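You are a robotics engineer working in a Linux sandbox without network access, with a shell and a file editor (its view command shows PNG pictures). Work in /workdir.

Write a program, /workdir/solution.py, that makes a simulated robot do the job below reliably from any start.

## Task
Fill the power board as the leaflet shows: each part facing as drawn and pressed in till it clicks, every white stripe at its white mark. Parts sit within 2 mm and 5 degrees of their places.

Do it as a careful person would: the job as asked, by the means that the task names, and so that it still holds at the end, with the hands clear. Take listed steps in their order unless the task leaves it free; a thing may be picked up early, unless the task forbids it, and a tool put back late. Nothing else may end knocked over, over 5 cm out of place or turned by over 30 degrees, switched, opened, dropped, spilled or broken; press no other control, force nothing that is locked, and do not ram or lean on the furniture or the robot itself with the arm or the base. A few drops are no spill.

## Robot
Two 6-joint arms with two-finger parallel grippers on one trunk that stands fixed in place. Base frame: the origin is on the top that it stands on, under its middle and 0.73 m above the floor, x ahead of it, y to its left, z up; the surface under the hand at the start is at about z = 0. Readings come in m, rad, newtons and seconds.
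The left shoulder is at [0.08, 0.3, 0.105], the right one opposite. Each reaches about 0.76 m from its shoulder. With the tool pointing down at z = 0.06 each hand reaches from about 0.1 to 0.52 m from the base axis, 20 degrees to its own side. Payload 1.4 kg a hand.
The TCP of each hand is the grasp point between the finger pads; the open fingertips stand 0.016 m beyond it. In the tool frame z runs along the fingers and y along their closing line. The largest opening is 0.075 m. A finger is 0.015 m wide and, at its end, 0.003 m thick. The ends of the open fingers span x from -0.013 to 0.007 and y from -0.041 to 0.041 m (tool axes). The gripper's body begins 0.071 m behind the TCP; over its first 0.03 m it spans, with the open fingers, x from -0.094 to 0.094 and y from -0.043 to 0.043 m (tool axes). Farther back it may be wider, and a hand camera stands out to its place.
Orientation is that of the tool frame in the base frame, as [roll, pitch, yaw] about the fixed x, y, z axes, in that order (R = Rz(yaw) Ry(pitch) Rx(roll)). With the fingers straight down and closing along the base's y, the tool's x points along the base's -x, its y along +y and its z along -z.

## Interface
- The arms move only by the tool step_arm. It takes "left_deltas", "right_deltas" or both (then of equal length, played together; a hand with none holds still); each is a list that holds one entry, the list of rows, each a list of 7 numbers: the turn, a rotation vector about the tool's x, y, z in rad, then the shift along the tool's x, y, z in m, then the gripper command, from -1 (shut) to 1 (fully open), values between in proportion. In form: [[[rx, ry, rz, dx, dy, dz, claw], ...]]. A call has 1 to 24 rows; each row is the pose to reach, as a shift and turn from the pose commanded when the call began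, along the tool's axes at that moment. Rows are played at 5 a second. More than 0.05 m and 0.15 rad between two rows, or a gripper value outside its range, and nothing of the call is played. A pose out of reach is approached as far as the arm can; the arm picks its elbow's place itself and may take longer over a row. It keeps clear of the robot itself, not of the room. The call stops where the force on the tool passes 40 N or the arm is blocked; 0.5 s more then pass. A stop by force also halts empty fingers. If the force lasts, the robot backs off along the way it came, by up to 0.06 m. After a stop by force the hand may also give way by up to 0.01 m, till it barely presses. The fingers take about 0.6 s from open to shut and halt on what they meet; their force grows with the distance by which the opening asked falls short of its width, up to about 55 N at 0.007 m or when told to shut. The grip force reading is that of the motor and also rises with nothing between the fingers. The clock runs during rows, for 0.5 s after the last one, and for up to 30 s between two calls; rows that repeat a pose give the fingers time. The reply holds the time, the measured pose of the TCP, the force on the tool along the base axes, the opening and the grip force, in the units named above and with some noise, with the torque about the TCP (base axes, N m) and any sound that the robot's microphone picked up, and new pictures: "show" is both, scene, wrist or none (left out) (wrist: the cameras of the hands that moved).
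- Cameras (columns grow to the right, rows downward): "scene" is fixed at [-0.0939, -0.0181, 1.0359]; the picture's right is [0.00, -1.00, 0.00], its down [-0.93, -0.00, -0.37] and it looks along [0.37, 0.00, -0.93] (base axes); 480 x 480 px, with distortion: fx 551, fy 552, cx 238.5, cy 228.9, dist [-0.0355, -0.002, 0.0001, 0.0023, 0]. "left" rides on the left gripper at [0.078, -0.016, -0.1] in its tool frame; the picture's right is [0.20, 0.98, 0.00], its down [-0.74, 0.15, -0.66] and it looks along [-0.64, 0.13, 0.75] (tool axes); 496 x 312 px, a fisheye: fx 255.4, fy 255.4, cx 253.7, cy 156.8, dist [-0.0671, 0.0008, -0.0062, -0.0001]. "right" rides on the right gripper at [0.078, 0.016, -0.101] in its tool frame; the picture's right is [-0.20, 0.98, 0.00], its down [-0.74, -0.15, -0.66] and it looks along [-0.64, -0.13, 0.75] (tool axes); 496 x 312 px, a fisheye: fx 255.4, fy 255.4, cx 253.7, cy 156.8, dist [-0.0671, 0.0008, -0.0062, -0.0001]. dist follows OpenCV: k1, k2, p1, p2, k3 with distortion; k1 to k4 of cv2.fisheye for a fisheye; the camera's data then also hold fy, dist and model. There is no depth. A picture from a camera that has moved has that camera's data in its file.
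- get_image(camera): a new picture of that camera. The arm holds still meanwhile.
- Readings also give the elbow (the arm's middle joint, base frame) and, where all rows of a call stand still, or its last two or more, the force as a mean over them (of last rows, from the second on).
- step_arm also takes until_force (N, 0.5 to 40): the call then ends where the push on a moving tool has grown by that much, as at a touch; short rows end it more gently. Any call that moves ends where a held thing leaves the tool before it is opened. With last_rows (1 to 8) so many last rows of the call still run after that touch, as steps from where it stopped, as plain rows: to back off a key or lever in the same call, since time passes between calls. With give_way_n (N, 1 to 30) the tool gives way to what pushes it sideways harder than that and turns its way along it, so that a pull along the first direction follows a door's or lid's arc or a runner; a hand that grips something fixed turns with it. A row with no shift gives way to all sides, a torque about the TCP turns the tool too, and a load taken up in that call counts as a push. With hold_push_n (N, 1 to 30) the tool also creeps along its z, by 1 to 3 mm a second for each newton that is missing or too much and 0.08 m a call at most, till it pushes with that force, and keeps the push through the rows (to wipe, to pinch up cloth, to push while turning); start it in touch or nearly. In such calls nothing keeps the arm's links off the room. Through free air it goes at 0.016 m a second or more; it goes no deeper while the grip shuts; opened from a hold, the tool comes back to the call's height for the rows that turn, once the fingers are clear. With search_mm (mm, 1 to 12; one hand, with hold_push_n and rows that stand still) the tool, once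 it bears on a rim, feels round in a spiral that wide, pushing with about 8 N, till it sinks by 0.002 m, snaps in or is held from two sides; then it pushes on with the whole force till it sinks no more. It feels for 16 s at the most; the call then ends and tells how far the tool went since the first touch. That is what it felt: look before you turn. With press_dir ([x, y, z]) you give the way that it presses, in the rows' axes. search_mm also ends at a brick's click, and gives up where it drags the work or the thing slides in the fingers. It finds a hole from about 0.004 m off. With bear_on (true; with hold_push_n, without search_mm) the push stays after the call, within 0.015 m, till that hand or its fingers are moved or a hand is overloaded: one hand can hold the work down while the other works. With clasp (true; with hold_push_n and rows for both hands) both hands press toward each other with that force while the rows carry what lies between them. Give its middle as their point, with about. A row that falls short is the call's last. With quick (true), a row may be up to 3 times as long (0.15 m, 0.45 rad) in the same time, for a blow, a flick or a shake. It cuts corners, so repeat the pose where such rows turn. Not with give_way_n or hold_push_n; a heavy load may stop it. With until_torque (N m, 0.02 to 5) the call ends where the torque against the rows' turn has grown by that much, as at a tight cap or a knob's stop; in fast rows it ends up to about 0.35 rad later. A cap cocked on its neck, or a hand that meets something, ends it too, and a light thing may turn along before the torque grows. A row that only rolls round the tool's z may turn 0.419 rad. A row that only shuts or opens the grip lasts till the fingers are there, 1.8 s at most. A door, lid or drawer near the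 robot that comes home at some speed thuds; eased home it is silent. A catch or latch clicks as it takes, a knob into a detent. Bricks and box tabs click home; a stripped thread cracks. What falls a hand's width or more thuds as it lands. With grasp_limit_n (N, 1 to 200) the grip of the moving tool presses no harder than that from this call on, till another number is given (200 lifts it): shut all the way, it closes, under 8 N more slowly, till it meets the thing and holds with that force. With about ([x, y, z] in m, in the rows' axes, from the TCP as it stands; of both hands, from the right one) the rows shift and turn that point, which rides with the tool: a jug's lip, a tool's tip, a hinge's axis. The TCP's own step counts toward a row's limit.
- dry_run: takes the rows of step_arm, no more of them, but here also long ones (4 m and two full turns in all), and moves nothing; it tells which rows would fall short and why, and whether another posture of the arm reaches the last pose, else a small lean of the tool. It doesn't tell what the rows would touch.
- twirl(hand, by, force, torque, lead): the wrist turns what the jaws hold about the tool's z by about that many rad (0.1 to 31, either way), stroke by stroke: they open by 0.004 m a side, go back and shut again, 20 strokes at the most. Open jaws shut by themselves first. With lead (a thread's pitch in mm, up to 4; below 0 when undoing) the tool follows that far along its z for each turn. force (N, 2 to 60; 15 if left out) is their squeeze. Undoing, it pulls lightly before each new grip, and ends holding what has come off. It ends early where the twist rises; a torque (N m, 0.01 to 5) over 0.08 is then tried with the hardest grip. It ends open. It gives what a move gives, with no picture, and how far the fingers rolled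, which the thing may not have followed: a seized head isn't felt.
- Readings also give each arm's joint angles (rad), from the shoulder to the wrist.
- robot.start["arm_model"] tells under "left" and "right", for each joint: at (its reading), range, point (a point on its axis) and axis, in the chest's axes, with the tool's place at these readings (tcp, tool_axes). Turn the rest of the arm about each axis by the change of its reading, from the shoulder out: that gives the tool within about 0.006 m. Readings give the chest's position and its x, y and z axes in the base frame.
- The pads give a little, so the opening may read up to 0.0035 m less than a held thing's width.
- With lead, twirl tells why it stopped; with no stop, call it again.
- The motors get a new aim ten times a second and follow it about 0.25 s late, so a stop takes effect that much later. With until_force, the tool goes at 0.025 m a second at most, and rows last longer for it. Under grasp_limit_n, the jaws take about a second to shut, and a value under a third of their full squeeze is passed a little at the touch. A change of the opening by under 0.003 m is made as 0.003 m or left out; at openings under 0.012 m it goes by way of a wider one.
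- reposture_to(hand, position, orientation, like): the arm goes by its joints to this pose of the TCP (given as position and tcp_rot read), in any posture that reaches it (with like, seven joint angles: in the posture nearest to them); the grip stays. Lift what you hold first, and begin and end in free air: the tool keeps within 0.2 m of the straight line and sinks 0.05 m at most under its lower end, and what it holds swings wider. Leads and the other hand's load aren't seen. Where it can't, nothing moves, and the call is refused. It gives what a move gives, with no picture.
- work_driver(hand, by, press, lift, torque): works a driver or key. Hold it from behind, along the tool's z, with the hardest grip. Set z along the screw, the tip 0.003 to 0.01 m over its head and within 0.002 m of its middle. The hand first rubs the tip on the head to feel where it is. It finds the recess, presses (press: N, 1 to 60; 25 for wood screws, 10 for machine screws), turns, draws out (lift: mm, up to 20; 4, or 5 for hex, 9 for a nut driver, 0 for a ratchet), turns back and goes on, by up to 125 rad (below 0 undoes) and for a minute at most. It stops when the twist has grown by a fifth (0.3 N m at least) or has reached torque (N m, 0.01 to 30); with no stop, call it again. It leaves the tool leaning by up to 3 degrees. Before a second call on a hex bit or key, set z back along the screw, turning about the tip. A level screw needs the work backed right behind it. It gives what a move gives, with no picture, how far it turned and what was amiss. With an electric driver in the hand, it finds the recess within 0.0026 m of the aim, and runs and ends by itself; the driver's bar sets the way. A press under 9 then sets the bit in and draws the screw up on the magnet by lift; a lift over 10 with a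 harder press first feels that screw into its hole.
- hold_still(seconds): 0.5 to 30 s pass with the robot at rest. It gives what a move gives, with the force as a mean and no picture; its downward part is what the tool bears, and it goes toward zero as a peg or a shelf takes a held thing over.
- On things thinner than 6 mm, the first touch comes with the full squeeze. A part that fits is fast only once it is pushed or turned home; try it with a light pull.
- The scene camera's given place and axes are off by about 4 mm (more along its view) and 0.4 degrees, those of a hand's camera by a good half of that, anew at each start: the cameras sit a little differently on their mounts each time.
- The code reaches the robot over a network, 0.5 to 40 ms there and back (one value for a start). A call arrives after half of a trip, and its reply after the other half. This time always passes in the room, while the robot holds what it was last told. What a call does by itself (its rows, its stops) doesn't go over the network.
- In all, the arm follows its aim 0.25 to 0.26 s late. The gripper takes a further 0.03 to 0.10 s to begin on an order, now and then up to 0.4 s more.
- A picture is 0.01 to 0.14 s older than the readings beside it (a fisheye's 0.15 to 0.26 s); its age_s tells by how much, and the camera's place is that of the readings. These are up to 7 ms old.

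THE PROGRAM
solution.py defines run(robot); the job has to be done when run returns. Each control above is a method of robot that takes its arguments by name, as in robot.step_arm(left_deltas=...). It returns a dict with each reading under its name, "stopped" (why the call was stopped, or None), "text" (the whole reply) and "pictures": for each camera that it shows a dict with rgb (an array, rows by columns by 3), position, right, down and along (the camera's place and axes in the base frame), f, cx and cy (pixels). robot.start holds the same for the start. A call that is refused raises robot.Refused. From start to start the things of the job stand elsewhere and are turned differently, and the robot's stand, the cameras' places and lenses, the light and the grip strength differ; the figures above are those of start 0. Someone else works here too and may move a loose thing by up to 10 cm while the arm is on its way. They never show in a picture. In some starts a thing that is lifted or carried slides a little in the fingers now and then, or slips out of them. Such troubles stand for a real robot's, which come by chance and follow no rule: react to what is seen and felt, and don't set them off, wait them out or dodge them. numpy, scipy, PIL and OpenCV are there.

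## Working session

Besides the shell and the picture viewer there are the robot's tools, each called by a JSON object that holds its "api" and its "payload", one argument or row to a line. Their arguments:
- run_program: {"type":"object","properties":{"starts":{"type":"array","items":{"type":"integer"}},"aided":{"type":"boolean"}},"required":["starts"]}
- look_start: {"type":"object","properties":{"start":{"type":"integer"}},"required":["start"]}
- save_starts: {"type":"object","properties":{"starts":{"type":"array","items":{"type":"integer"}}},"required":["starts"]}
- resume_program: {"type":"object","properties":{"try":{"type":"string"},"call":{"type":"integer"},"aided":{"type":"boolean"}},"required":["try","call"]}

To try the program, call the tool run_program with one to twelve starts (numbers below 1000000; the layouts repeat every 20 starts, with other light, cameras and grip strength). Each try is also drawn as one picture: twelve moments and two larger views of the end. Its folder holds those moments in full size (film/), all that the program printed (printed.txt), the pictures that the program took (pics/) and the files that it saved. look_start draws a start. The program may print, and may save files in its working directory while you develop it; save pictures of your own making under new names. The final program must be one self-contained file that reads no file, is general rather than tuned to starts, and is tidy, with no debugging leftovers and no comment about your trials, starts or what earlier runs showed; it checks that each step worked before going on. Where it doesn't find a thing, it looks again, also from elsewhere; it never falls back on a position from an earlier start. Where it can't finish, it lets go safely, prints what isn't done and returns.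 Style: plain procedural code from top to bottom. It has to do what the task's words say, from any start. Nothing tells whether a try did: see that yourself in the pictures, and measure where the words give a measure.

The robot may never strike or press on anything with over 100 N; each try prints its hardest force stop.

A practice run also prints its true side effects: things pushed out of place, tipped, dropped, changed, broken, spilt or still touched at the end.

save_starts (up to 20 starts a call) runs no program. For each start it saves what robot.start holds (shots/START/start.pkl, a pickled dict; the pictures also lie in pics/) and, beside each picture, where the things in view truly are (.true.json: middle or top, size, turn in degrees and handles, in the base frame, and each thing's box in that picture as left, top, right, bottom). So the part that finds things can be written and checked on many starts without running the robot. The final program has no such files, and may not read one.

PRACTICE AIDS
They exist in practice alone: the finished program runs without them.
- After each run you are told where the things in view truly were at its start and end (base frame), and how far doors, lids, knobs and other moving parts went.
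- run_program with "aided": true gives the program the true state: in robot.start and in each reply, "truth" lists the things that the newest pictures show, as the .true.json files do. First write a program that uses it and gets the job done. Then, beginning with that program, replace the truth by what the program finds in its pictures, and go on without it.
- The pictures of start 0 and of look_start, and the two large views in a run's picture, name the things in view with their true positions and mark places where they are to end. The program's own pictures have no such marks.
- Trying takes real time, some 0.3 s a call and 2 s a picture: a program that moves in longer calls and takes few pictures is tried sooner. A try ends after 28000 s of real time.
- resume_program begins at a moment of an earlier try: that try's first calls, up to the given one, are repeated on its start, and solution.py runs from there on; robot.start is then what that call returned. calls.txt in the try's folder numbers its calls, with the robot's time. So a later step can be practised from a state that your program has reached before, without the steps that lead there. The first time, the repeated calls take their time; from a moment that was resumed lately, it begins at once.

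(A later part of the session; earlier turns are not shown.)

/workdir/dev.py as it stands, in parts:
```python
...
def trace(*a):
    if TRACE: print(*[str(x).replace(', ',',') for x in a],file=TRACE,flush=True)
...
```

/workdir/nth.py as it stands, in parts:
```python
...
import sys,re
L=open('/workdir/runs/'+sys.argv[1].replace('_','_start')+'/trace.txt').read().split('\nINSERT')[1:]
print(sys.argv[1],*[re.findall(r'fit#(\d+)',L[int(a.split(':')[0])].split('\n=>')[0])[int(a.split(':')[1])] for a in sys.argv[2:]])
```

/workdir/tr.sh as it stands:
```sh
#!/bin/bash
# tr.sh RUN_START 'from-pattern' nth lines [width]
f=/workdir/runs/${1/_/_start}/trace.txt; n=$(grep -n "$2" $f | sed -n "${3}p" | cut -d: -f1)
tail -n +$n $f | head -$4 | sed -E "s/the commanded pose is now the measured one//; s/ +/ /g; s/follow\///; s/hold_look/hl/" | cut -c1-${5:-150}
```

{"api": "run_program", "payload": {
  "starts": [0,4,5,21,26,27,48,50],
  "aided": true
}}

```text
start 0: the program ran to its end; ended at 967 s after 612 calls; force stops 0; side effects: none; picture: runs/019_start0/film.png
truly, at the start (base frame, m): striped capacitor middle [0.519, 0.27, 0.018], turned 100.0 degrees; striped capacitor middle [0.243, 0.341, 0.018], turned -178.0 degrees; striped capacitor middle [0.388, 0.305, 0.018], turned 48.0 degrees; board relay middle [0.465, 0.085, 0.008], turned -165.0 degrees; board relay middle [0.235, 0.142, 0.008], turned -107.0 degrees; ring choke middle [0.47, -0.06, 0.008], turned -154.0 degrees; finned rectifier middle [0.359, -0.29, 0.016], turned 151.0 degrees; board transformer middle [0.496, -0.326, 0.022], turned 3.0 degrees; terminal block middle [0.163, -0.032, 0.008], turned 64.0 degrees; cartridge fuse middle [0.206, -0.041, 0.005], turned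 95.0 degrees; cartridge fuse middle [0.135, -0.192, 0.005], turned 118.0 degrees; control card middle [0.166, -0.116, 0.006], turned -45.0 degrees; gas nozzle middle [0.36, 0.4, 0.039], turned -90.0 degrees; pink parts pad middle [0.363, 0.187, 0.006], turned -94.0 degrees; grey parts pad middle [0.35, -0.205, 0.011], turned -90.0 degrees; fan housing middle [0.36, -0.405, 0.021], turned -90.0 degrees
truly, at the end (base frame, m): striped capacitor middle [0.223, 0.304, 0.017], turned 84.0 degrees; striped capacitor middle [0.399, 0.038, 0.043], turned -90.0 degrees; striped capacitor middle [0.399, 0.083, 0.043], turned -90.0 degrees; board relay middle [0.465, 0.085, 0.008], turned -165.0 degrees; board relay middle [0.235, 0.142, 0.008], turned -107.0 degrees; ring choke middle [0.47, -0.06, 0.008], turned -154.0 degrees; finned rectifier middle [0.4, -0.072, 0.038], turned -90.0 degrees; board transformer middle [0.496, -0.326, 0.022], turned 3.0 degrees; terminal block middle [0.163, -0.032, 0.008], turned 64.0 degrees; cartridge fuse middle [0.316, -0.012, 0.029], turned -90.0 degrees; cartridge fuse middle [0.135, -0.192, 0.005], turned 118.0 degrees; control card middle [0.337, -0.066, 0.044], turned -90.0 degrees; gas nozzle middle [0.36, 0.4, 0.039], turned -90.0 degrees; copper contact tip middle [0.26, 0.455, 0.021], turned -90.0 degrees; fan housing middle [0.36, -0.405, 0.021], turned -90.0 degrees; push rivet middle [0.24, -0.417, 0.014], turned -90.0 degrees
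True S12+14 [-1.8, 2.2, 0.1] 104.6
0 fus E0.9 E0.9 Pl top 12N Il1 85s 
7 con E1.1 Pr? E1.2 Pr? E1.1 Pr? E1.1 Pr? E1.1 Pr? E1.2 Pr? E1.3 Pr? E1.2 Pl Hl 7N Ir2 171s 
8 rec E0.8(2/7) Pr Hr? Hr Il!4 12N Il6 192s 
9 cap E1.2 E1.3 E1.5 Pl lose-cap HlSLIP S4+1 E1.3 Pl? Pl Hl 12N Ir1 185s 
10 cap Pl? Pl? Pl lose-cap HlSLIP S4+1 E1.2 Pl? Pl? Pl? Pl Hl? Hl Hr 22N Il1 227s 
t967 cpu153 mem331

start 4: the program ran to its end; ended at 836 s after 552 calls; force stops 0; side effects: none; picture: runs/019_start4/film.png
truly, at the start (base frame, m): striped capacitor middle [0.389, 0.51, 0.018], turned 89.0 degrees; striped capacitor middle [0.45, 0.336, 0.017], turned -37.0 degrees; striped capacitor middle [0.166, 0.146, 0.018], turned -113.0 degrees; board relay middle [0.349, 0.288, 0.017], turned 81.0 degrees; board relay middle [0.227, 0.506, 0.008], turned -9.0 degrees; ring choke middle [0.182, 0.295, 0.014], turned 29.0 degrees; finned rectifier middle [0.249, -0.142, 0.016], turned -126.0 degrees; board transformer middle [0.071, -0.124, 0.022], turned 62.0 degrees; terminal block middle [0.151, -0.039, 0.008], turned 176.0 degrees; cartridge fuse middle [0.156, 0.056, 0.005], turned 13.0 degrees; cartridge fuse middle [0.409, -0.176, 0.005], turned -22.0 degrees; control card middle [0.432, 0.058, 0.006], turned 121.0 degrees; fan housing middle [0.31, -0.255, 0.021], turned -90.0 degrees; pink parts pad middle [0.298, 0.361, 0.006], turned -88.0 degrees; fan rotor middle [0.345, -0.415, 0.012], turned -90.0 degrees; cooling fan leaflet middle [0.574, -0.42, 0.133], turned -90.0 degrees
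truly, at the end (base frame, m): striped capacitor middle [0.389, 0.51, 0.018], turned 89.0 degrees; striped capacitor middle [0.349, 0.188, 0.043], turned -90.0 degrees; striped capacitor middle [0.349, 0.233, 0.043], turned -90.0 degrees; board relay middle [0.349, 0.288, 0.017], turned 81.0 degrees; board relay middle [0.227, 0.506, 0.008], turned -9.0 degrees; ring choke middle [0.182, 0.295, 0.014], turned 29.0 degrees; finned rectifier middle [0.35, 0.078, 0.038], turned -90.0 degrees; board transformer middle [0.071, -0.124, 0.022], turned 62.0 degrees; terminal block middle [0.151, -0.039, 0.008], turned 176.0 degrees; cartridge fuse middle [0.266, 0.138, 0.029], turned 90.0 degrees; cartridge fuse middle [0.409, -0.176, 0.005], turned -22.0 degrees; control card middle [0.386, -0.276, 0.02], turned -87.0 degrees; fan rotor middle [0.345, -0.415, 0.012], turned -90.0 degrees; pink parts pad middle [0.298, 0.361, 0.006], turned -88.0 degrees; shaft cap middle [0.22, -0.44, 0.006], turned -90.0 degrees; gas nozzle middle [0.31, 0.55, 0.039], turned -90.0 degrees
True S12+14 [-0.1, -0.6, 0.0] 118.6
0 fus E1.0 E0.9 Pl top 12N Il1 81s 
7 con E1.1 Pl Hl Ir!12 Ir!12 297s FAILED
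8 rec E0.9 Pr Hr? Hr? Hr? Hr? Hr 22N Il2 130s 
9 cap E1.3 E1.3 E1.4 Pr? Pr Hr 17N Il1 119s 
10 cap Pl Hl 17N Ir2 77s 
t836 cpu104 mem413

start 5: the program ran to its end; ended at 772 s after 501 calls; force stops 0; side effects: none; picture: runs/019_start5/film.png
truly, at the start (base frame, m): striped capacitor middle [0.2, 0.14, 0.018], turned -99.0 degrees; striped capacitor middle [0.503, 0.092, 0.018], turned 127.0 degrees; striped capacitor middle [0.348, 0.305, 0.018], turned 139.0 degrees; board relay middle [0.509, 0.267, 0.008], turned -119.0 degrees; board relay middle [0.471, 0.019, 0.008], turned -179.0 degrees; ring choke middle [0.258, 0.147, 0.028], turned -118.0 degrees; finned rectifier middle [0.16, -0.22, 0.013], turned -138.0 degrees; board transformer middle [0.462, -0.305, 0.022], turned -134.0 degrees; terminal block middle [0.209, 0.0, 0.008], turned -141.0 degrees; cartridge fuse middle [0.255, 0.023, 0.005], turned 88.0 degrees; cartridge fuse middle [0.382, -0.302, 0.005], turned -40.0 degrees; control card middle [0.183, -0.091, 0.006], turned 166.0 degrees; gas nozzle middle [0.36, 0.4, 0.039], turned -90.0 degrees; pink parts pad middle [0.346, 0.207, 0.006], turned -93.0 degrees; grey parts pad middle [0.35, -0.205, 0.011], turned -90.0 degrees; fan housing middle [0.36, -0.405, 0.021], turned -90.0 degrees
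truly, at the end (base frame, m): striped capacitor middle [0.399, 0.083, 0.043], turned -90.0 degrees; striped capacitor middle [0.185, -0.091, 0.026], turned -1.0 degrees; striped capacitor middle [0.348, 0.305, 0.018], turned 139.0 degrees; board relay middle [0.509, 0.267, 0.008], turned -119.0 degrees; board relay middle [0.471, 0.019, 0.008], turned -179.0 degrees; ring choke middle [0.247, 0.156, 0.028], turned -122.0 degrees; finned rectifier middle [0.4, -0.072, 0.038], turned -90.0 degrees; board transformer middle [0.462, -0.305, 0.022], turned -134.0 degrees; terminal block middle [0.209, 0.0, 0.008], turned -141.0 degrees; cartridge fuse middle [0.316, -0.012, 0.029], turned 90.0 degrees; cartridge fuse middle [0.382, -0.302, 0.005], turned -40.0 degrees; control card middle [0.337, -0.066, 0.044], turned -90.0 degrees; gas nozzle middle [0.36, 0.4, 0.039], turned -90.0 degrees; copper contact tip middle [0.26, 0.455, 0.021], turned -90.0 degrees; fan housing middle [0.36, -0.405, 0.021], turned -90.0 degrees; push rivet middle [0.24, -0.417, 0.014], turned -90.0 degrees
True S12+14 [1.6, 1.8, -0.1] 111.0
0 fus E0.9 E1.0 Pl top 12N Il4 91s 
7 con E0.9 Pr Hr 30N Il2 83s 
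8 rec E0.9 Pr Hr 17N Il3 94s 
9 cap E1.4 E1.4 E1.2 Pl Hl 12N Ir3 122s 
10 cap Pl? Pl Hl Hr Hl Ir!12 257s FAILED
t772 cpu98 mem381

start 21: the program ran to its end; ended at 699 s after 434 calls; force stops 0; side effects: none; picture: runs/019_start21/film.png
truly, at the start (base frame, m): striped capacitor middle [0.246, 0.125, 0.018], turned -151.0 degrees; striped capacitor middle [0.405, 0.138, 0.018], turned -82.0 degrees; striped capacitor middle [0.5, -0.094, 0.018], turned -42.0 degrees; board relay middle [0.242, -0.255, 0.008], turned 117.0 degrees; board relay middle [0.113, -0.045, 0.008], turned -50.0 degrees; ring choke middle [0.173, -0.254, 0.008], turned -97.0 degrees; finned rectifier middle [0.499, -0.508, 0.013], turned -16.0 degrees; board transformer middle [0.323, -0.488, 0.019], turned -5.0 degrees; terminal block middle [0.195, -0.341, 0.008], turned 57.0 degrees; cartridge fuse middle [0.476, -0.147, 0.005], turned 34.0 degrees; cartridge fuse middle [0.224, -0.148, 0.005], turned 156.0 degrees; control card middle [0.463, -0.294, 0.006], turned 154.0 degrees; gas nozzle middle [0.36, 0.2, 0.039], turned -90.0 degrees; grey parts pad middle [0.35, -0.405, 0.011], turned -90.0 degrees; copper contact tip middle [0.26, 0.255, 0.021], turned -90.0 degrees; contact tip rack middle [0.26, 0.255, 0.006], turned -90.0 degrees
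truly, at the end (base frame, m): striped capacitor middle [0.399, -0.207, 0.043], turned -90.0 degrees; striped capacitor middle [0.405, 0.138, 0.018], turned -82.0 degrees; striped capacitor middle [0.5, -0.094, 0.018], turned -42.0 degrees; board relay middle [0.242, -0.255, 0.008], turned 117.0 degrees; board relay middle [0.297, -0.112, 0.029], turned -90.0 degrees; ring choke middle [0.173, -0.254, 0.008], turned -97.0 degrees; finned rectifier middle [0.499, -0.508, 0.013], turned -16.0 degrees; board transformer middle [0.323, -0.488, 0.019], turned -5.0 degrees; terminal block middle [0.295, -0.278, 0.028], turned -89.0 degrees; cartridge fuse middle [0.476, -0.147, 0.005], turned 34.0 degrees; cartridge fuse middle [0.289, -0.212, 0.029], turned 90.0 degrees; control card middle [0.337, -0.266, 0.044], turned -90.0 degrees; gas diffuser middle [0.26, 0.4, 0.011], turned -90.0 degrees; grey parts pad middle [0.35, -0.405, 0.011], turned -90.0 degrees; push rivet middle [0.24, -0.572, 0.014], turned -90.0 degrees; contact tip rack middle [0.26, 0.255, 0.006], turned -90.0 degrees
True S12+13(fus294/53)-rec S10+1 [0.5, -0.4, -0.0] 181.1
1 fus E1.1 lose-fus E0.0(294/53) S4+0-fus Pr top 12N Ir2 91s 
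2 rel E1.1 E1.0 Pr Hr 12N Il2 83s 
4 ter E1.2(3/8) Pr Hr Hl! Hl 17N Ir1 116s 
11 cap E1.3(3/8) E1.4 E1.2 Pl Hl 17N Ir2 122s 
7 con E1.4 Pr Hr Hl 12N Ir2 104s 
t699 cpu84 mem255

start 26: the program ran to its end; ended at 812 s after 551 calls; force stops 0; side effects: none; picture: runs/019_start26/film.png
truly, at the start (base frame, m): striped capacitor middle [0.452, 0.396, 0.018], turned 0.0 degrees; striped capacitor middle [0.504, 0.302, 0.017], turned -33.0 degrees; striped capacitor middle [0.165, 0.146, 0.018], turned -11.0 degrees; board relay middle [0.186, 0.098, 0.008], turned -143.0 degrees; board relay middle [0.165, 0.349, 0.008], turned 100.0 degrees; ring choke middle [0.326, 0.384, 0.013], turned -28.0 degrees; finned rectifier middle [0.107, -0.111, 0.013], turned 18.0 degrees; board transformer middle [0.46, 0.041, 0.022], turned -88.0 degrees; terminal block middle [0.529, -0.162, 0.008], turned 23.0 degrees; cartridge fuse middle [0.242, 0.0, 0.005], turned 8.0 degrees; cartridge fuse middle [0.466, -0.222, 0.005], turned 109.0 degrees; control card middle [0.159, -0.187, 0.006], turned 2.0 degrees; fan housing middle [0.36, -0.305, 0.021], turned -90.0 degrees; pink parts pad middle [0.35, 0.305, 0.006], turned -90.0 degrees; push rivet middle [0.24, -0.272, 0.014], turned -90.0 degrees; push rivet middle [0.24, -0.317, 0.014], turned -90.0 degrees
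truly, at the end (base frame, m): striped capacitor middle [0.452, 0.396, 0.018], turned 0.0 degrees; striped capacitor middle [0.504, 0.302, 0.017], turned -33.0 degrees; striped capacitor middle [0.399, 0.093, 0.043], turned -90.0 degrees; board relay middle [0.297, 0.187, 0.029], turned -90.0 degrees; board relay middle [0.165, 0.349, 0.008], turned 100.0 degrees; ring choke middle [0.326, 0.384, 0.013], turned -28.0 degrees; finned rectifier middle [0.107, -0.111, 0.013], turned 18.0 degrees; board transformer middle [0.46, 0.041, 0.022], turned -88.0 degrees; terminal block middle [0.295, 0.022, 0.028], turned -91.0 degrees; cartridge fuse middle [0.242, 0.0, 0.005], turned 8.0 degrees; cartridge fuse middle [0.289, 0.088, 0.029], turned 90.0 degrees; control card middle [0.169, 0.121, 0.006], turned 160.0 degrees; push rivet middle [0.24, -0.407, 0.014], turned -90.0 degrees; gas nozzle middle [0.36, 0.5, 0.039], turned -90.0 degrees; push rivet middle [0.24, -0.362, 0.014], turned -90.0 degrees; shaft cap middle [0.27, -0.49, 0.006], turned -90.0 degrees
True S12+14 [-0.1, 1.7, -0.0] 103.8
1 fus E0.9 E1.1 Pr top 12N Ir2 91s 
2 rel E1.1 E1.2 Pr Hr 17N Il1 85s 
4 ter E1.0 Pr Hr 7N Il1 71s 
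11 cap E1.4 E1.1 E1.2 Pr Hr 22N Il3 117s 
7 con E1.2 Pr Hr Il!12 Il!4 Il!12 330s FAILED
t812 cpu84 mem277

start 27: the program ran to its end; ended at 882 s after 556 calls; force stops 0; side effects: none; picture: runs/019_start27/film.png
truly, at the start (base frame, m): striped capacitor middle [0.429, 0.21, 0.018], turned -15.0 degrees; striped capacitor middle [0.253, 0.058, 0.018], turned -98.0 degrees; striped capacitor middle [0.201, 0.033, 0.018], turned -114.0 degrees; board relay middle [0.471, -0.011, 0.008], turned 9.0 degrees; board relay middle [0.184, 0.163, 0.008], turned -83.0 degrees; ring choke middle [0.349, 0.208, 0.008], turned -89.0 degrees; finned rectifier middle [0.478, -0.091, 0.013], turned 121.0 degrees; board transformer middle [0.242, -0.07, 0.022], turned 28.0 degrees; terminal block middle [0.461, -0.396, 0.008], turned -51.0 degrees; cartridge fuse middle [0.473, -0.16, 0.005], turned -133.0 degrees; cartridge fuse middle [0.154, -0.228, 0.005], turned 118.0 degrees; control card middle [0.438, -0.283, 0.018], turned 21.0 degrees; gas nozzle middle [0.36, 0.3, 0.039], turned -90.0 degrees; grey parts pad middle [0.337, -0.297, 0.011], turned -90.0 degrees; copper contact tip middle [0.26, 0.355, 0.021], turned -90.0 degrees; contact tip rack middle [0.26, 0.355, 0.006], turned -90.0 degrees
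truly, at the end (base frame, m): striped capacitor middle [0.399, -0.107, 0.043], turned -90.0 degrees; striped capacitor middle [0.253, 0.058, 0.018], turned -98.0 degrees; striped capacitor middle [0.201, 0.033, 0.018], turned -114.0 degrees; board relay middle [0.471, -0.011, 0.008], turned 9.0 degrees; board relay middle [0.298, -0.013, 0.029], turned -90.0 degrees; ring choke middle [0.349, 0.208, 0.008], turned -89.0 degrees; finned rectifier middle [0.478, -0.091, 0.013], turned 121.0 degrees; board transformer middle [0.242, -0.07, 0.022], turned 28.0 degrees; terminal block middle [0.165, -0.118, 0.01], turned -69.0 degrees; cartridge fuse middle [0.289, -0.112, 0.029], turned -90.0 degrees; cartridge fuse middle [0.154, -0.228, 0.005], turned 118.0 degrees; control card middle [0.122, -0.158, 0.006], turned -160.0 degrees; copper contact tip middle [0.26, 0.355, 0.021], turned -90.0 degrees; push rivet middle [0.24, -0.472, 0.014], turned -90.0 degrees; contact tip rack middle [0.26, 0.355, 0.006], turned -90.0 degrees; gas nozzle middle [0.36, 0.3, 0.039], turned -90.0 degrees
True S12+14 [1.0, 2.3, -0.0] 115.2
1 fus E1.0 E0.9 Pr top 12N Ir2 86s 
2 rel E1.1 E1.1 Pl Hl 17N Ir1 80s 
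4 ter E1.0 Pr Hr Il? Hl? Il!12 Hl Dr? E1.0 Pl Hl 229s FAILED
11 cap E1.2 E1.4 E1.2 Pl Hl 17N Ir2 114s 
7 con E1.0 Pr Hr Hl! Hl? Hl! Dl? E1.1(9/180) E1.1(8/180) E1.0(7/180) Pl lose-con HlSLIP S4+1 E0.9(7/180) E1.2(8/179) Pl! 242s FAILED
t882 cpu96 mem406

start 48: the program ran to its end; ended at 598 s after 382 calls; force stops 0; side effects: none; picture: runs/019_start48/film.png
truly, at the start (base frame, m): striped capacitor middle [0.169, 0.128, 0.018], turned 75.0 degrees; striped capacitor middle [0.349, 0.337, 0.018], turned 96.0 degrees; striped capacitor middle [0.278, 0.324, 0.018], turned -166.0 degrees; board relay middle [0.5, 0.195, 0.008], turned 116.0 degrees; board relay middle [0.194, -0.021, 0.008], turned -109.0 degrees; ring choke middle [0.478, 0.259, 0.008], turned 47.0 degrees; finned rectifier middle [0.18, -0.12, 0.013], turned 81.0 degrees; board transformer middle [0.465, 0.018, 0.022], turned -111.0 degrees; terminal block middle [0.134, -0.23, 0.008], turned -174.0 degrees; cartridge fuse middle [0.246, -0.053, 0.005], turned 11.0 degrees; cartridge fuse middle [0.506, -0.301, 0.005], turned 178.0 degrees; control card middle [0.237, 0.1, 0.006], turned 167.0 degrees; gas nozzle middle [0.36, 0.4, 0.039], turned -90.0 degrees; pink parts pad middle [0.35, 0.205, 0.006], turned -90.0 degrees; grey parts pad middle [0.35, -0.205, 0.011], turned -90.0 degrees; fan housing middle [0.36, -0.405, 0.021], turned -90.0 degrees
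truly, at the end (base frame, m): striped capacitor middle [0.399, 0.083, 0.043], turned -90.0 degrees; striped capacitor middle [0.349, 0.337, 0.018], turned 96.0 degrees; striped capacitor middle [0.278, 0.324, 0.018], turned -166.0 degrees; board relay middle [0.5, 0.195, 0.008], turned 116.0 degrees; board relay middle [0.194, -0.021, 0.008], turned -109.0 degrees; ring choke middle [0.348, 0.008, 0.034], turned 91.0 degrees; finned rectifier middle [0.4, -0.072, 0.038], turned -90.0 degrees; board transformer middle [0.346, 0.075, 0.037], turned -90.0 degrees; terminal block middle [0.134, -0.23, 0.008], turned -174.0 degrees; cartridge fuse middle [0.246, -0.053, 0.005], turned 11.0 degrees; cartridge fuse middle [0.316, -0.012, 0.029], turned -90.0 degrees; control card middle [0.237, 0.1, 0.006], turned 167.0 degrees; gas nozzle middle [0.36, 0.4, 0.039], turned -90.0 degrees; copper contact tip middle [0.26, 0.455, 0.021], turned -90.0 degrees; fan housing middle [0.36, -0.405, 0.021], turned -90.0 degrees; push rivet middle [0.24, -0.417, 0.014], turned -90.0 degrees
True S12+14 [0.1, 0.7, 0.0] 105.2
0 fus E1.0 E0.7 Pr top 12N Ir1 85s 
5 cho E0.9 Pl Hl 12N Ir3 85s 
6 tra E1.2 Pr Hr 17N Il1 87s 
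8 rec E1.0 Pl Hl Ir? 17N Ir6 133s 
9 cap E1.4 E1.1 E1.2 Pr Hr 17N Il1 100s 
t598 cpu75 mem435

start 50: the program ran to its end; ended at 674 s after 434 calls; force stops 0; side effects: none; picture: runs/019_start50/film.png
truly, at the start (base frame, m): striped capacitor middle [0.477, 0.037, 0.018], turned -4.0 degrees; striped capacitor middle [0.205, 0.177, 0.018], turned 78.0 degrees; striped capacitor middle [0.477, 0.136, 0.018], turned 57.0 degrees; board relay middle [0.413, 0.332, 0.008], turned 25.0 degrees; board relay middle [0.182, 0.264, 0.008], turned 15.0 degrees; ring choke middle [0.152, 0.091, 0.008], turned 39.0 degrees; finned rectifier middle [0.338, -0.304, 0.013], turned -130.0 degrees; board transformer middle [0.469, -0.112, 0.022], turned 73.0 degrees; terminal block middle [0.226, -0.051, 0.008], turned -17.0 degrees; cartridge fuse middle [0.184, 0.003, 0.005], turned 80.0 degrees; cartridge fuse middle [0.106, -0.12, 0.005], turned 153.0 degrees; control card middle [0.475, -0.032, 0.006], turned -144.0 degrees; gas nozzle middle [0.36, 0.4, 0.039], turned -90.0 degrees; pink parts pad middle [0.35, 0.205, 0.006], turned -90.0 degrees; grey parts pad middle [0.35, -0.205, 0.011], turned -90.0 degrees; fan housing middle [0.36, -0.405, 0.021], turned -90.0 degrees
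truly, at the end (base frame, m): striped capacitor middle [0.477, 0.037, 0.018], turned -4.0 degrees; striped capacitor middle [0.205, 0.177, 0.018], turned 78.0 degrees; striped capacitor middle [0.399, 0.083, 0.043], turned -90.0 degrees; board relay middle [0.413, 0.332, 0.008], turned 25.0 degrees; board relay middle [0.182, 0.264, 0.008], turned 15.0 degrees; ring choke middle [0.348, 0.008, 0.034], turned 89.0 degrees; finned rectifier middle [0.4, -0.072, 0.038], turned -90.0 degrees; board transformer middle [0.346, 0.075, 0.037], turned -90.0 degrees; terminal block middle [0.226, -0.051, 0.008], turned -17.0 degrees; cartridge fuse middle [0.316, -0.012, 0.029], turned -90.0 degrees; cartridge fuse middle [0.106, -0.12, 0.005], turned 153.0 degrees; control card middle [0.475, -0.032, 0.006], turned -144.0 degrees; gas nozzle middle [0.36, 0.4, 0.039], turned -90.0 degrees; push rivet middle [0.24, -0.417, 0.014], turned -90.0 degrees; fan housing middle [0.36, -0.405, 0.021], turned -90.0 degrees; push rivet middle [0.24, -0.462, 0.014], turned -90.0 degrees
True S12+14(pin21/0) [1.1, 2.8, -0.0] 115.2
0 fus E1.1 E0.9 Pr top 12N Ir1 91s 
5 cho E1.0 Pr Hr 12N Il11 155s 
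6 tra E1.1 Pr? E1.0 Pr? Pr Hr 17N Il1 109s 
8 rec E0.8 Pr Hr 17N Il2 82s 
9 cap E1.2 E1.2 E1.3 Pl? Pl Hl 12N Ir1 118s 
t674 cpu80 mem257
```

```bash
cd /workdir; cat > pk.py <<'EOF'
# python pk.py RUN_START nth... : landings of the nth insertions
import sys,re
L=open('/workdir/runs/'+sys.argv[1].replace('_','_start')+'/trace.txt').read().split('\nINSERT')[1:]
for n in sys.argv[2:]:
    t=L[int(n)].split('\n=>')[0].split('\n'); out=[]; truth=''; aim=''; fits=re.findall(r'fit#(\d+)','\n'.join(t))
    for l in t:
        if l.startswith(' landed'): v=eval(l.split()[1]); out.append(f"{v[0]},{v[1]},{v[2]},{v[3]:.0f}"); tilt=l.split()[-1]
        elif l.startswith(' pressed'): v=eval(l.split()[1]); out[-1]+=f">{v[2]}"
        elif l.startswith(' aim'): aim=l
        elif 'true[' in l: truth=l
    print(n,t[0],f'fits {fits[0]}-{fits[-1]}' if fits else '',' '.join(out[:22]),aim,tilt if out else '',truth.split(None,1)[1] if truth else '')
EOF
python pk.py 019_4 1 2; python pk.py 019_26 4 5 6; python pk.py 019_5 1 4;  python pk.py 019_27 2 3; python pk.py 019_0 2 3; python pk.py 019_50 1; python pk.py 019_48 3 4
```

```text
1  right control card 244.5 fits 17-42 -0.8,-2.4,1.4,-7>-3.0 -1.5,-1.4,-4.2,6>-3.9 -0.7,-0.6,-3.7,1>-3.6 -0.4,-1.2,-3.6,-0>-3.6 -0.3,-0.2,-3.5,-1>-3.3 -0.2,-0.5,-3.6,-3>-3.5 -0.5,-0.2,-3.4,7>-3.4 -0.4,-1.3,-3.4,-1>-3.3 -0.5,0.7,-3.4,-2>-3.3 -0.7,-0.7,-3.0,2>-3.0 -0.6,-0.9,-3.0,-5>-3.0 -1.1,-0.4,-3.0,6>-3.0  aim [0.9,-0.1,0.8,3.1] [-38,28] contr s0.40 t[-0.5,-0.1,0.0] d[-0.1,0.0,0.2]  true[-5,1,-1]y-87t7
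2  right control card 373.1 fits 43-68 0.1,-0.7,5.2,2>-4.6 -1.3,-2.4,-4.3,2>-4.3 -1.3,-0.7,-4.1,3>-4.2 -1.0,-1.7,-4.1,3>-4.2 0.0,-0.1,-4.2,-0>-3.9 -0.8,-1.2,-3.9,4>-4.0 -0.6,-0.9,-3.8,-2>-3.8 0.4,0.4,-3.9,1>-3.9 0.4,-0.1,-3.8,1>-4.0 -1.5,0.5,-4.0,-4>-4.0 -0.1,-1.0,-3.9,1>-3.8 -0.3,0.7,-3.8,1>-3.7  aim [-0.4,0.4,-0.4,3.6] [-25,16] contr s0.39 t[0.2,-0.0,-0.1] d[-0.2,-0.0,0.3]  true[-5,1,-1]y-89t7
4  left control card 517.5 fits 62-85 -0.7,1.7,5.0,0>4.7 -0.0,-2.2,4.8,1>4.7 -0.6,0.7,4.9,9>4.6 0.7,-1.3,4.6,1>4.3 0.9,-0.2,4.4,3>4.2 3.7,0.9,0.6,3>-1.0 -4.4,0.3,0.9,-6 -0.1,1.1,4.3,8>4.1 -0.3,0.2,4.2,-7>4.0 2.5,-0.3,3.4,-3>3.1 2.5,-0.5,3.9,-8>0.0 -5.1,1.0,-1.1,-9  aim [-0.1,-0.1,0.9,-2.9] [4,150] contr s0.50 t[-0.4,7.9,-0.1] d[-2.6,-0.0,-1.7]  true[-5,-1,2]y-91t1
5  left control card 643.4 fits 86-93 0.0,0.2,4.8,1>4.9 3.9,0.7,4.3,4>-0.7 -0.1,0.2,4.2,10>4.7  aim [1.7,0.5,-3.3,-5.5] [-4,118] contr s0.50 t[0.1,2.3,-0.2] d[1.0,0.0,2.2]  true[-6,-1,0]y-90t1
6  left control card 684.7 fits 94-117 -0.8,1.2,4.1,-1>4.0 0.5,-0.4,4.1,3>3.9 -0.1,0.1,3.8,5>3.5 3.1,-0.5,3.0,5>-0.9 -2.4,1.6,5.3,-1>5.1 -4.4,2.0,-4.7,-4 -4.7,1.4,-4.6,-0 -4.5,0.7,-5.0,2>-5.1 -2.4,2.1,5.3,-9>4.9 -3.1,0.4,-5.5,-6>-5.5 -1.2,1.4,5.3,-4>5.1 -1.6,1.2,4.4,-6>4.4  aim [-0.6,0.0,1.1,-1.0] [29,27] contr s0.59 t[0.3,-0.8,0.0] d[0.3,0.1,-0.4]  true[-5,-2,1]y-91t5
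1  left control card 250.7 fits 22-27 0.1,1.8,4.6,5>4.4 1.7,-0.1,3.0,-2>-2.3  aim [0.1,0.1,-0.7,-1.0] [6,3] contr s0.10 t[-0.2,0.1,0.2] d[0.2,-0.1,-0.2]  true[-4,-1,2]y-90t6
4  right capacitor 608.2 fits 79-103 0.3,-0.1,5.3,2>4.4 -4.4,-3.1,4.3,-13 -3.2,-2.2,4.4,-3>3.9 -2.9,-2.7,4.4,-6>3.9 -2.4,-1.8,4.5,-0>3.3 2.1,-0.1,5.5,16>2.9 0.7,-0.0,5.2,4>2.9 -1.1,-0.6,3.4,6>2.7 -1.0,-0.3,3.3,2>2.6 2.1,0.8,2.7,-18>1.8 0.1,0.0,4.7,10>2.0 0.4,-0.1,4.6,2>2.3  aim [0.1,-0.1,-0.2,7.6] [-18,17] capac s0.63 t[0.8,-0.1,-1.1] d[0.2,0.7,0.6]  true[0,0,1]y-95t1
2  left terminal block 325.2 fits 33-33    termi s0.22 t[-178.7,-0.6,-1.4] d[-0.2,0.2,3.9] [0.0,-1.56,-0.97,-4.07] true[0,1,-2]y-91t8
3  left terminal block 342.2 fits 36-51 -0.5,0.8,-0.6,13>-7.5 -2.9,4.6,-3.8,-16 -0.8,1.9,-3.5,3>-7.8 -5.3,1.0,-2.8,-7 -5.1,1.3,-2.7,-4 -5.4,1.5,-2.9,-6 -5.3,1.8,-2.9,-0 -5.5,0.7,-3.0,-0 -5.8,1.3,-3.1,0 -5.8,1.0,-2.8,1 -5.8,1.0,-0.8,-0 -5.8,1.5,-0.7,5  aim [0.1,-0.6,0.0,-3.3] [53,76] termi s-0.12 t[0.0,-0.0,0.5] d[0.0,0.1,0.2]  true[-1,5,8]y-90t32
2  left rectifier 420.5 fits 60-67 -2.6,0.2,4.5,-5>1.4 -3.2,0.2,4.6,-6>0.6 -2.3,-1.1,2.6,-11>-1.7  aim [0.2,0.0,-0.2,0.1] [8,82] recti s0.61 t[-0.1,0.8,0.0] d[0.2,0.1,-0.3]  true[3,3,7]y-91t1
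3  left rectifier 472.2 fits 68-80 -1.1,1.1,4.5,1>1.5 -0.4,0.9,4.7,-2>0.4 -0.6,0.4,4.9,-4>0.5 -0.9,-0.1,4.9,-6>0.6 -0.6,-0.5,4.9,-0>1.1 -0.3,-0.9,5.0,-1  aim [0.6,-0.0,-0.1,1.2] [12,12] recti s0.52 t[-0.0,0.7,0.2] d[-0.2,0.1,-0.2]  true[0,0,0]y-90t1
1  left choke 257.6 fits 19-39 0.3,0.5,1.9,2>1.7 0.2,-2.3,-1.3,-6>-2.7 -4.7,2.4,1.6,0 -0.1,-1.4,-2.1,-3>-2.8 -1.3,-1.1,3.1,1>3.1 -0.7,1.5,3.0,2>3.0 -4.6,0.9,2.9,4 -1.6,-1.0,3.1,4>3.0 -2.1,-1.0,3.2,4>3.2 -0.4,0.3,3.2,4>3.2 1.4,-1.4,-0.3,-2  aim [0.6,-0.9,-1.5,-1.1] [16,16] choke s0.77 t[-0.7,0.5,0.1] d[-0.1,-0.3,-0.2]  true[0,2,1]y89t2
3  right rectifier 425.9 fits 44-44    recti s0.75 t[0.1,6.6,0.4] d[-3.1,0.2,-3.8] [0.0,-3.62,-6.08,-7.0] true[0,0,-1]y-90t3
4  right rectifier 431.6 fits 45-58 -1.7,-1.4,3.9,1>3.9 1.1,-0.2,0.7,0>-0.1 1.3,0.2,0.6,1>0.1 1.1,0.0,0.7,0>0.2 1.1,0.5,0.8,-0>0.2 0.9,0.7,2.8,2>0.1  aim [-0.5,0.1,1.4,2.4] [-5,5] recti s0.19 t[-0.2,0.1,0.0] d[-0.1,-0.1,0.0]  true[0,-1,0]y-90t1
```

```bash
cd /workdir && python fv.py big 019_4 13 14 16 17 18 22 019_26 62 63 019_5 23; ./tr.sh 019_4 ^PICK 2 75 130 | grep -v '^ [0-9]'
```

```text
PICK left control card 206.9
 view#37 left m3 pick/next_step
 fit#10 contr s1.20 t[-0.2,1.2,0.9] d[0.2,0.9,0.6] [0.0,-7.0,-7.0,-7.0] true[0,0,-1]y121t90
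 settle [0.1,0.1,-0.0][0.0,-1.0,0.9] -> [0.1,0.1,-0.0][0.0,-1.0,0.9]
 view#38 left m6 pick/next_step
 fit#11 contr s1.20 t[0.1,-0.1,0.0] d[-0.6,-0.0,0.1] [0.0,-7.0,-7.0,-7.0] true[1,0,-1]y121t90
 settle [0.1,0.0,-0.1][0.3,-1.0,1.4] -> [-0.1,0.2,0.0][0.3,0.1,0.4]
 view#39 left m3 hl/pick
 fit#12 contr s0.92 t[-0.6,-0.0,0.3] d[-0.3,0.6,-0.3] [0.0,-7.0,-7.0,-7.0] true[0,-1,-2]y121t90
=> Pl
 way left 1 5.3 over w39 hold5.0 take w54 hold5.1
HAND_OVER left control card 223.7
 view#40 left m14 hl/hand_over
 fit#13 contr s0.82 t[-0.5,-0.2,-0.1] d[-0.0,-0.4,-0.4] [0.0,-7.0,-7.0,-7.0] true[0,-1,-1]y41t47
 view#41 right m11 hand_over/next_step
 fit#14 contr s0.29 t[-1.2,-3.0,-1.7] d[-2.2,2.8,2.0] [0.0,-7.0,-7.0,-7.0] true[2,-4,-3]y41t47
 settle [-0.0,-0.3,-0.3][0.6,0.9,2.1] -> [0.1,0.2,-0.0][-0.1,0.0,-0.0]
 view#42 right m0 hand_over/next_step
 fit#15 contr s0.16 t[-1.3,-2.5,-1.3] d[-2.5,2.4,3.0] [0.0,-7.0,-7.0,-7.0] true[3,-3,-4]y41t47
 settle [0.0,0.1,-0.0][0.3,0.3,0.4] -> [0.0,0.1,-0.0][0.3,0.3,0.4]
 view#43 right m8 hl/hand_over
 fit#16 contr s0.06 t[-0.8,-2.4,-0.5] d[0.2,-0.4,1.1] [0.0,-7.0,-7.0,-7.0] true[3,-3,-5]y41t47
=> Hl
 way right 1 0.1 direct w53 hold5.0
INSERT right control card 244.5
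 view#44 right m59 hl/insert
 fit#17 contr s0.73 t[-0.9,-0.5,-0.5] d[0.3,-0.4,-0.6] [0.0,-7.0,-7.0,-7.0] true[-5,1,-1]y-88t6
 view#45 right m65 hl/insert
 fit#18 contr s0.53 t[-0.9,-0.0,-0.6] d[-0.1,-0.1,0.1] true[-5,1,-1]y-88t6
 aim [-0.0,-0.0,-0.0,-0.4]
 view#46 right m63 hl/offset_from
 fit#19 contr s0.39 t[-0.4,0.1,-0.3] d[-0.1,-0.0,0.2] true[-6,1,0]y-88t6
 landed [-0.8,-2.4,1.4,-7.2] tilt [-17,9]
 view#47 right m63 hl/offset_from
 fit#20 contr s0.41 t[-0.6,-0.0,-0.0] d[0.1,-0.1,-0.2] true[-5,2,0]y-88t7
 pressed [-1.6,-3.3,-3.0,-7.1] tilt [-32,15]
 aim [0.1,0.1,0.9,0.1]
 view#48 right m62 hl/offset_from
 fit#21 contr s0.39 t[-0.6,0.2,0.3] d[0.0,-0.2,0.9] true[-5,1,0]y-87t6
 landed [-1.5,-1.4,-4.2,6.1] tilt [-36,17]
```

View /workdir/v/a.png

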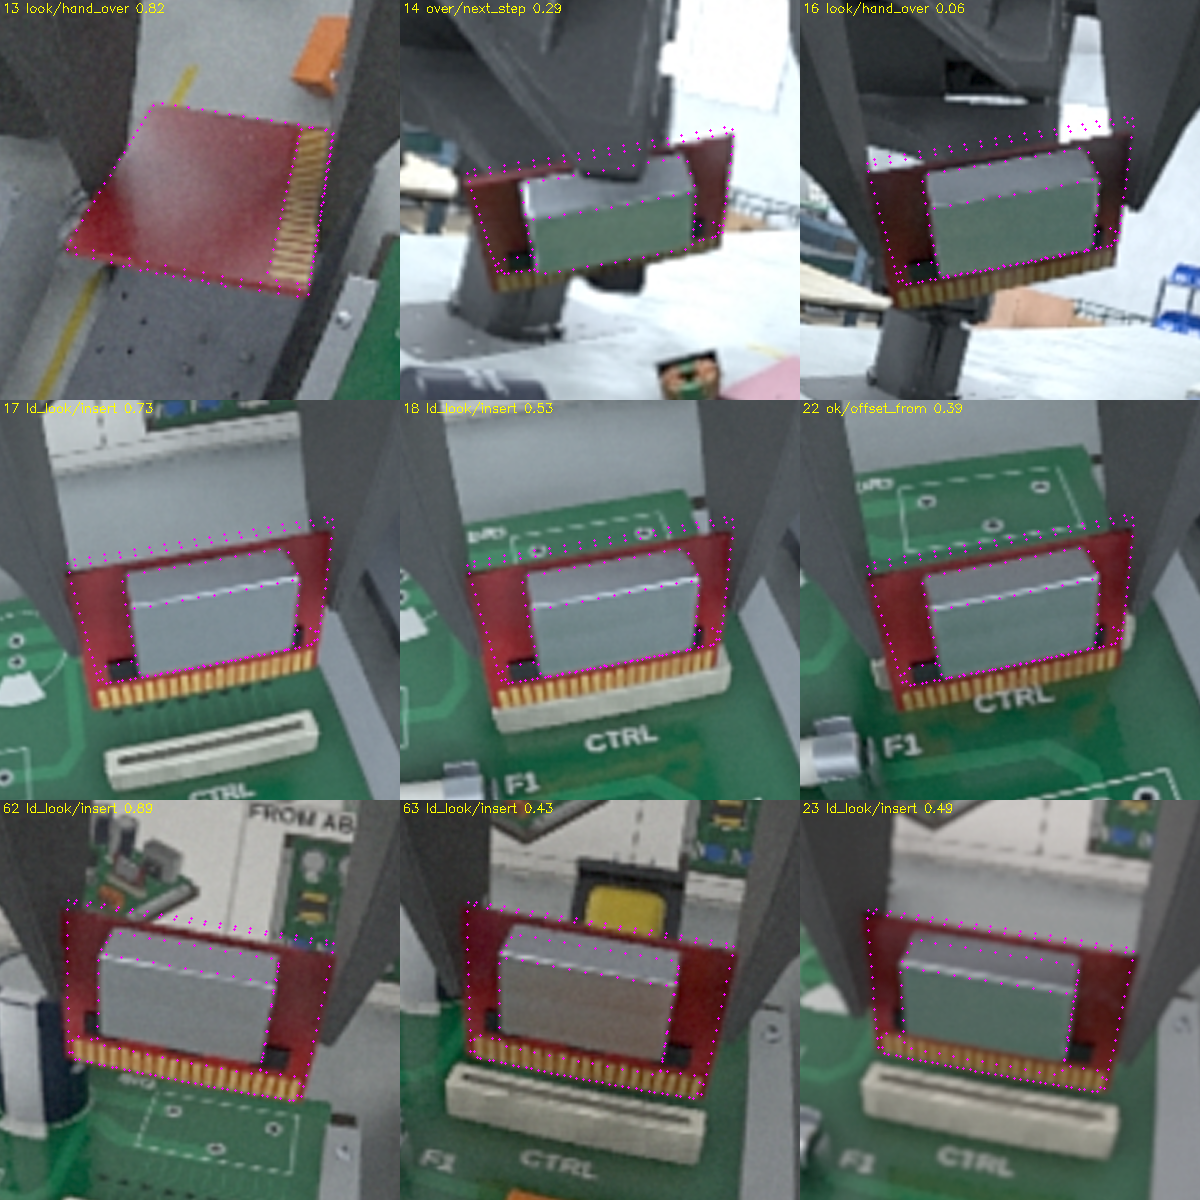

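```bash
cd /workdir && cat > inerr.py <<'EOF'
# python inerr.py RUN : in-hand errors (truth - estimate) at the 2nd picture of each insertion
import sys,re,glob,collections
R=collections.defaultdict(list)
for f in sorted(glob.glob(f'/workdir/runs/{sys.argv[1]}_start*/trace.txt')):
    for t in open(f).read().split('\nINSERT')[1:]:
        t=t.split('\n=>'); res=t[1].split()[0] if len(t)>1 else ''; t=t[0]; h=t.split('\n')[0].split()
        m=re.findall(r'fit#(\d+) \S+ s(\S+) .*true(\[.*?\])y(\S+)t(\S+)',t)
        if len(m)>2: R[h[1][:4]].append(f"{f.split('start')[1].split('/')[0]}#{m[1][0]} {res} {m[2][2]}")
for k,v in R.items(): print(k,' | '.join(v))
EOF
python inerr.py 019; python fv.py big 019_0 58 60 61 69 019_48 45 46 019_5 32 019_4 80 019_50 42
```

```text
fuse 0#8 Il1 [-1,0,0] | 21#6 Ir2 [0,0,-1] | 26#6 Ir2 [0,0,-2] | 27#8 Ir2 [0,0,0] | 4#6 Il1 [0,0,-1] | 48#6 Ir1 [-2,1,1] | 5#8 Il4 [-1,0,0] | 50#8 Ir1 [0,0,0]
cont 0#46 Ir2 [-2,0,2] | 21#72 Ir2 [-4,1,2] | 26#63 Il!12 [-6,-1,2] | 26#87 Il!4 [-6,-1,1] | 26#95 Il!12 [-7,-1,2] | 4#18 Ir!12 [-6,1,0] | 4#44 Ir!12 [-7,1,-1] | 5#23 Il2 [-5,-1,2]
rect 0#61 Il!4 [1,0,0] | 0#69 Il6 [1,0,0] | 4#87 Il2 [0,0,0] | 48#46 Ir6 [-1,0,1] | 5#37 Il3 [0,0,0] | 50#72 Il2 [0,0,0]
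capa 0#98 Ir1 [-1,0,0] | 0#132 Il1 [0,0,-1] | 21#54 Ir2 [-1,2,3] | 26#47 Il3 [0,0,0] | 27#75 Ir2 [-2,0,1] | 4#105 Il1 [-1,0,1] | 4#116 Ir2 [0,-1,0] | 48#72 Il1 [-1,0,1] | 5#57 Ir3 [-2,0,1] | 5#80 Ir!12 [0,0,0] | 50#89 Ir1 [-2,0,0]
rela 21#20 Il2 [0,2,1] | 26#22 Il1 [0,-1,1] | 27#22 Ir1 [0,-2,1]
term 21#40 Ir1 [1,0,-1] | 26#34 Il1 [0,2,0] | 27#37 Il!12 [1,3,7]
chok 48#18 Ir3 [1,0,0] | 50#20 Il11 [0,1,3]
tran 48#33 Il1 [1,0,-1] | 50#60 Il1 [0,1,-1]
```

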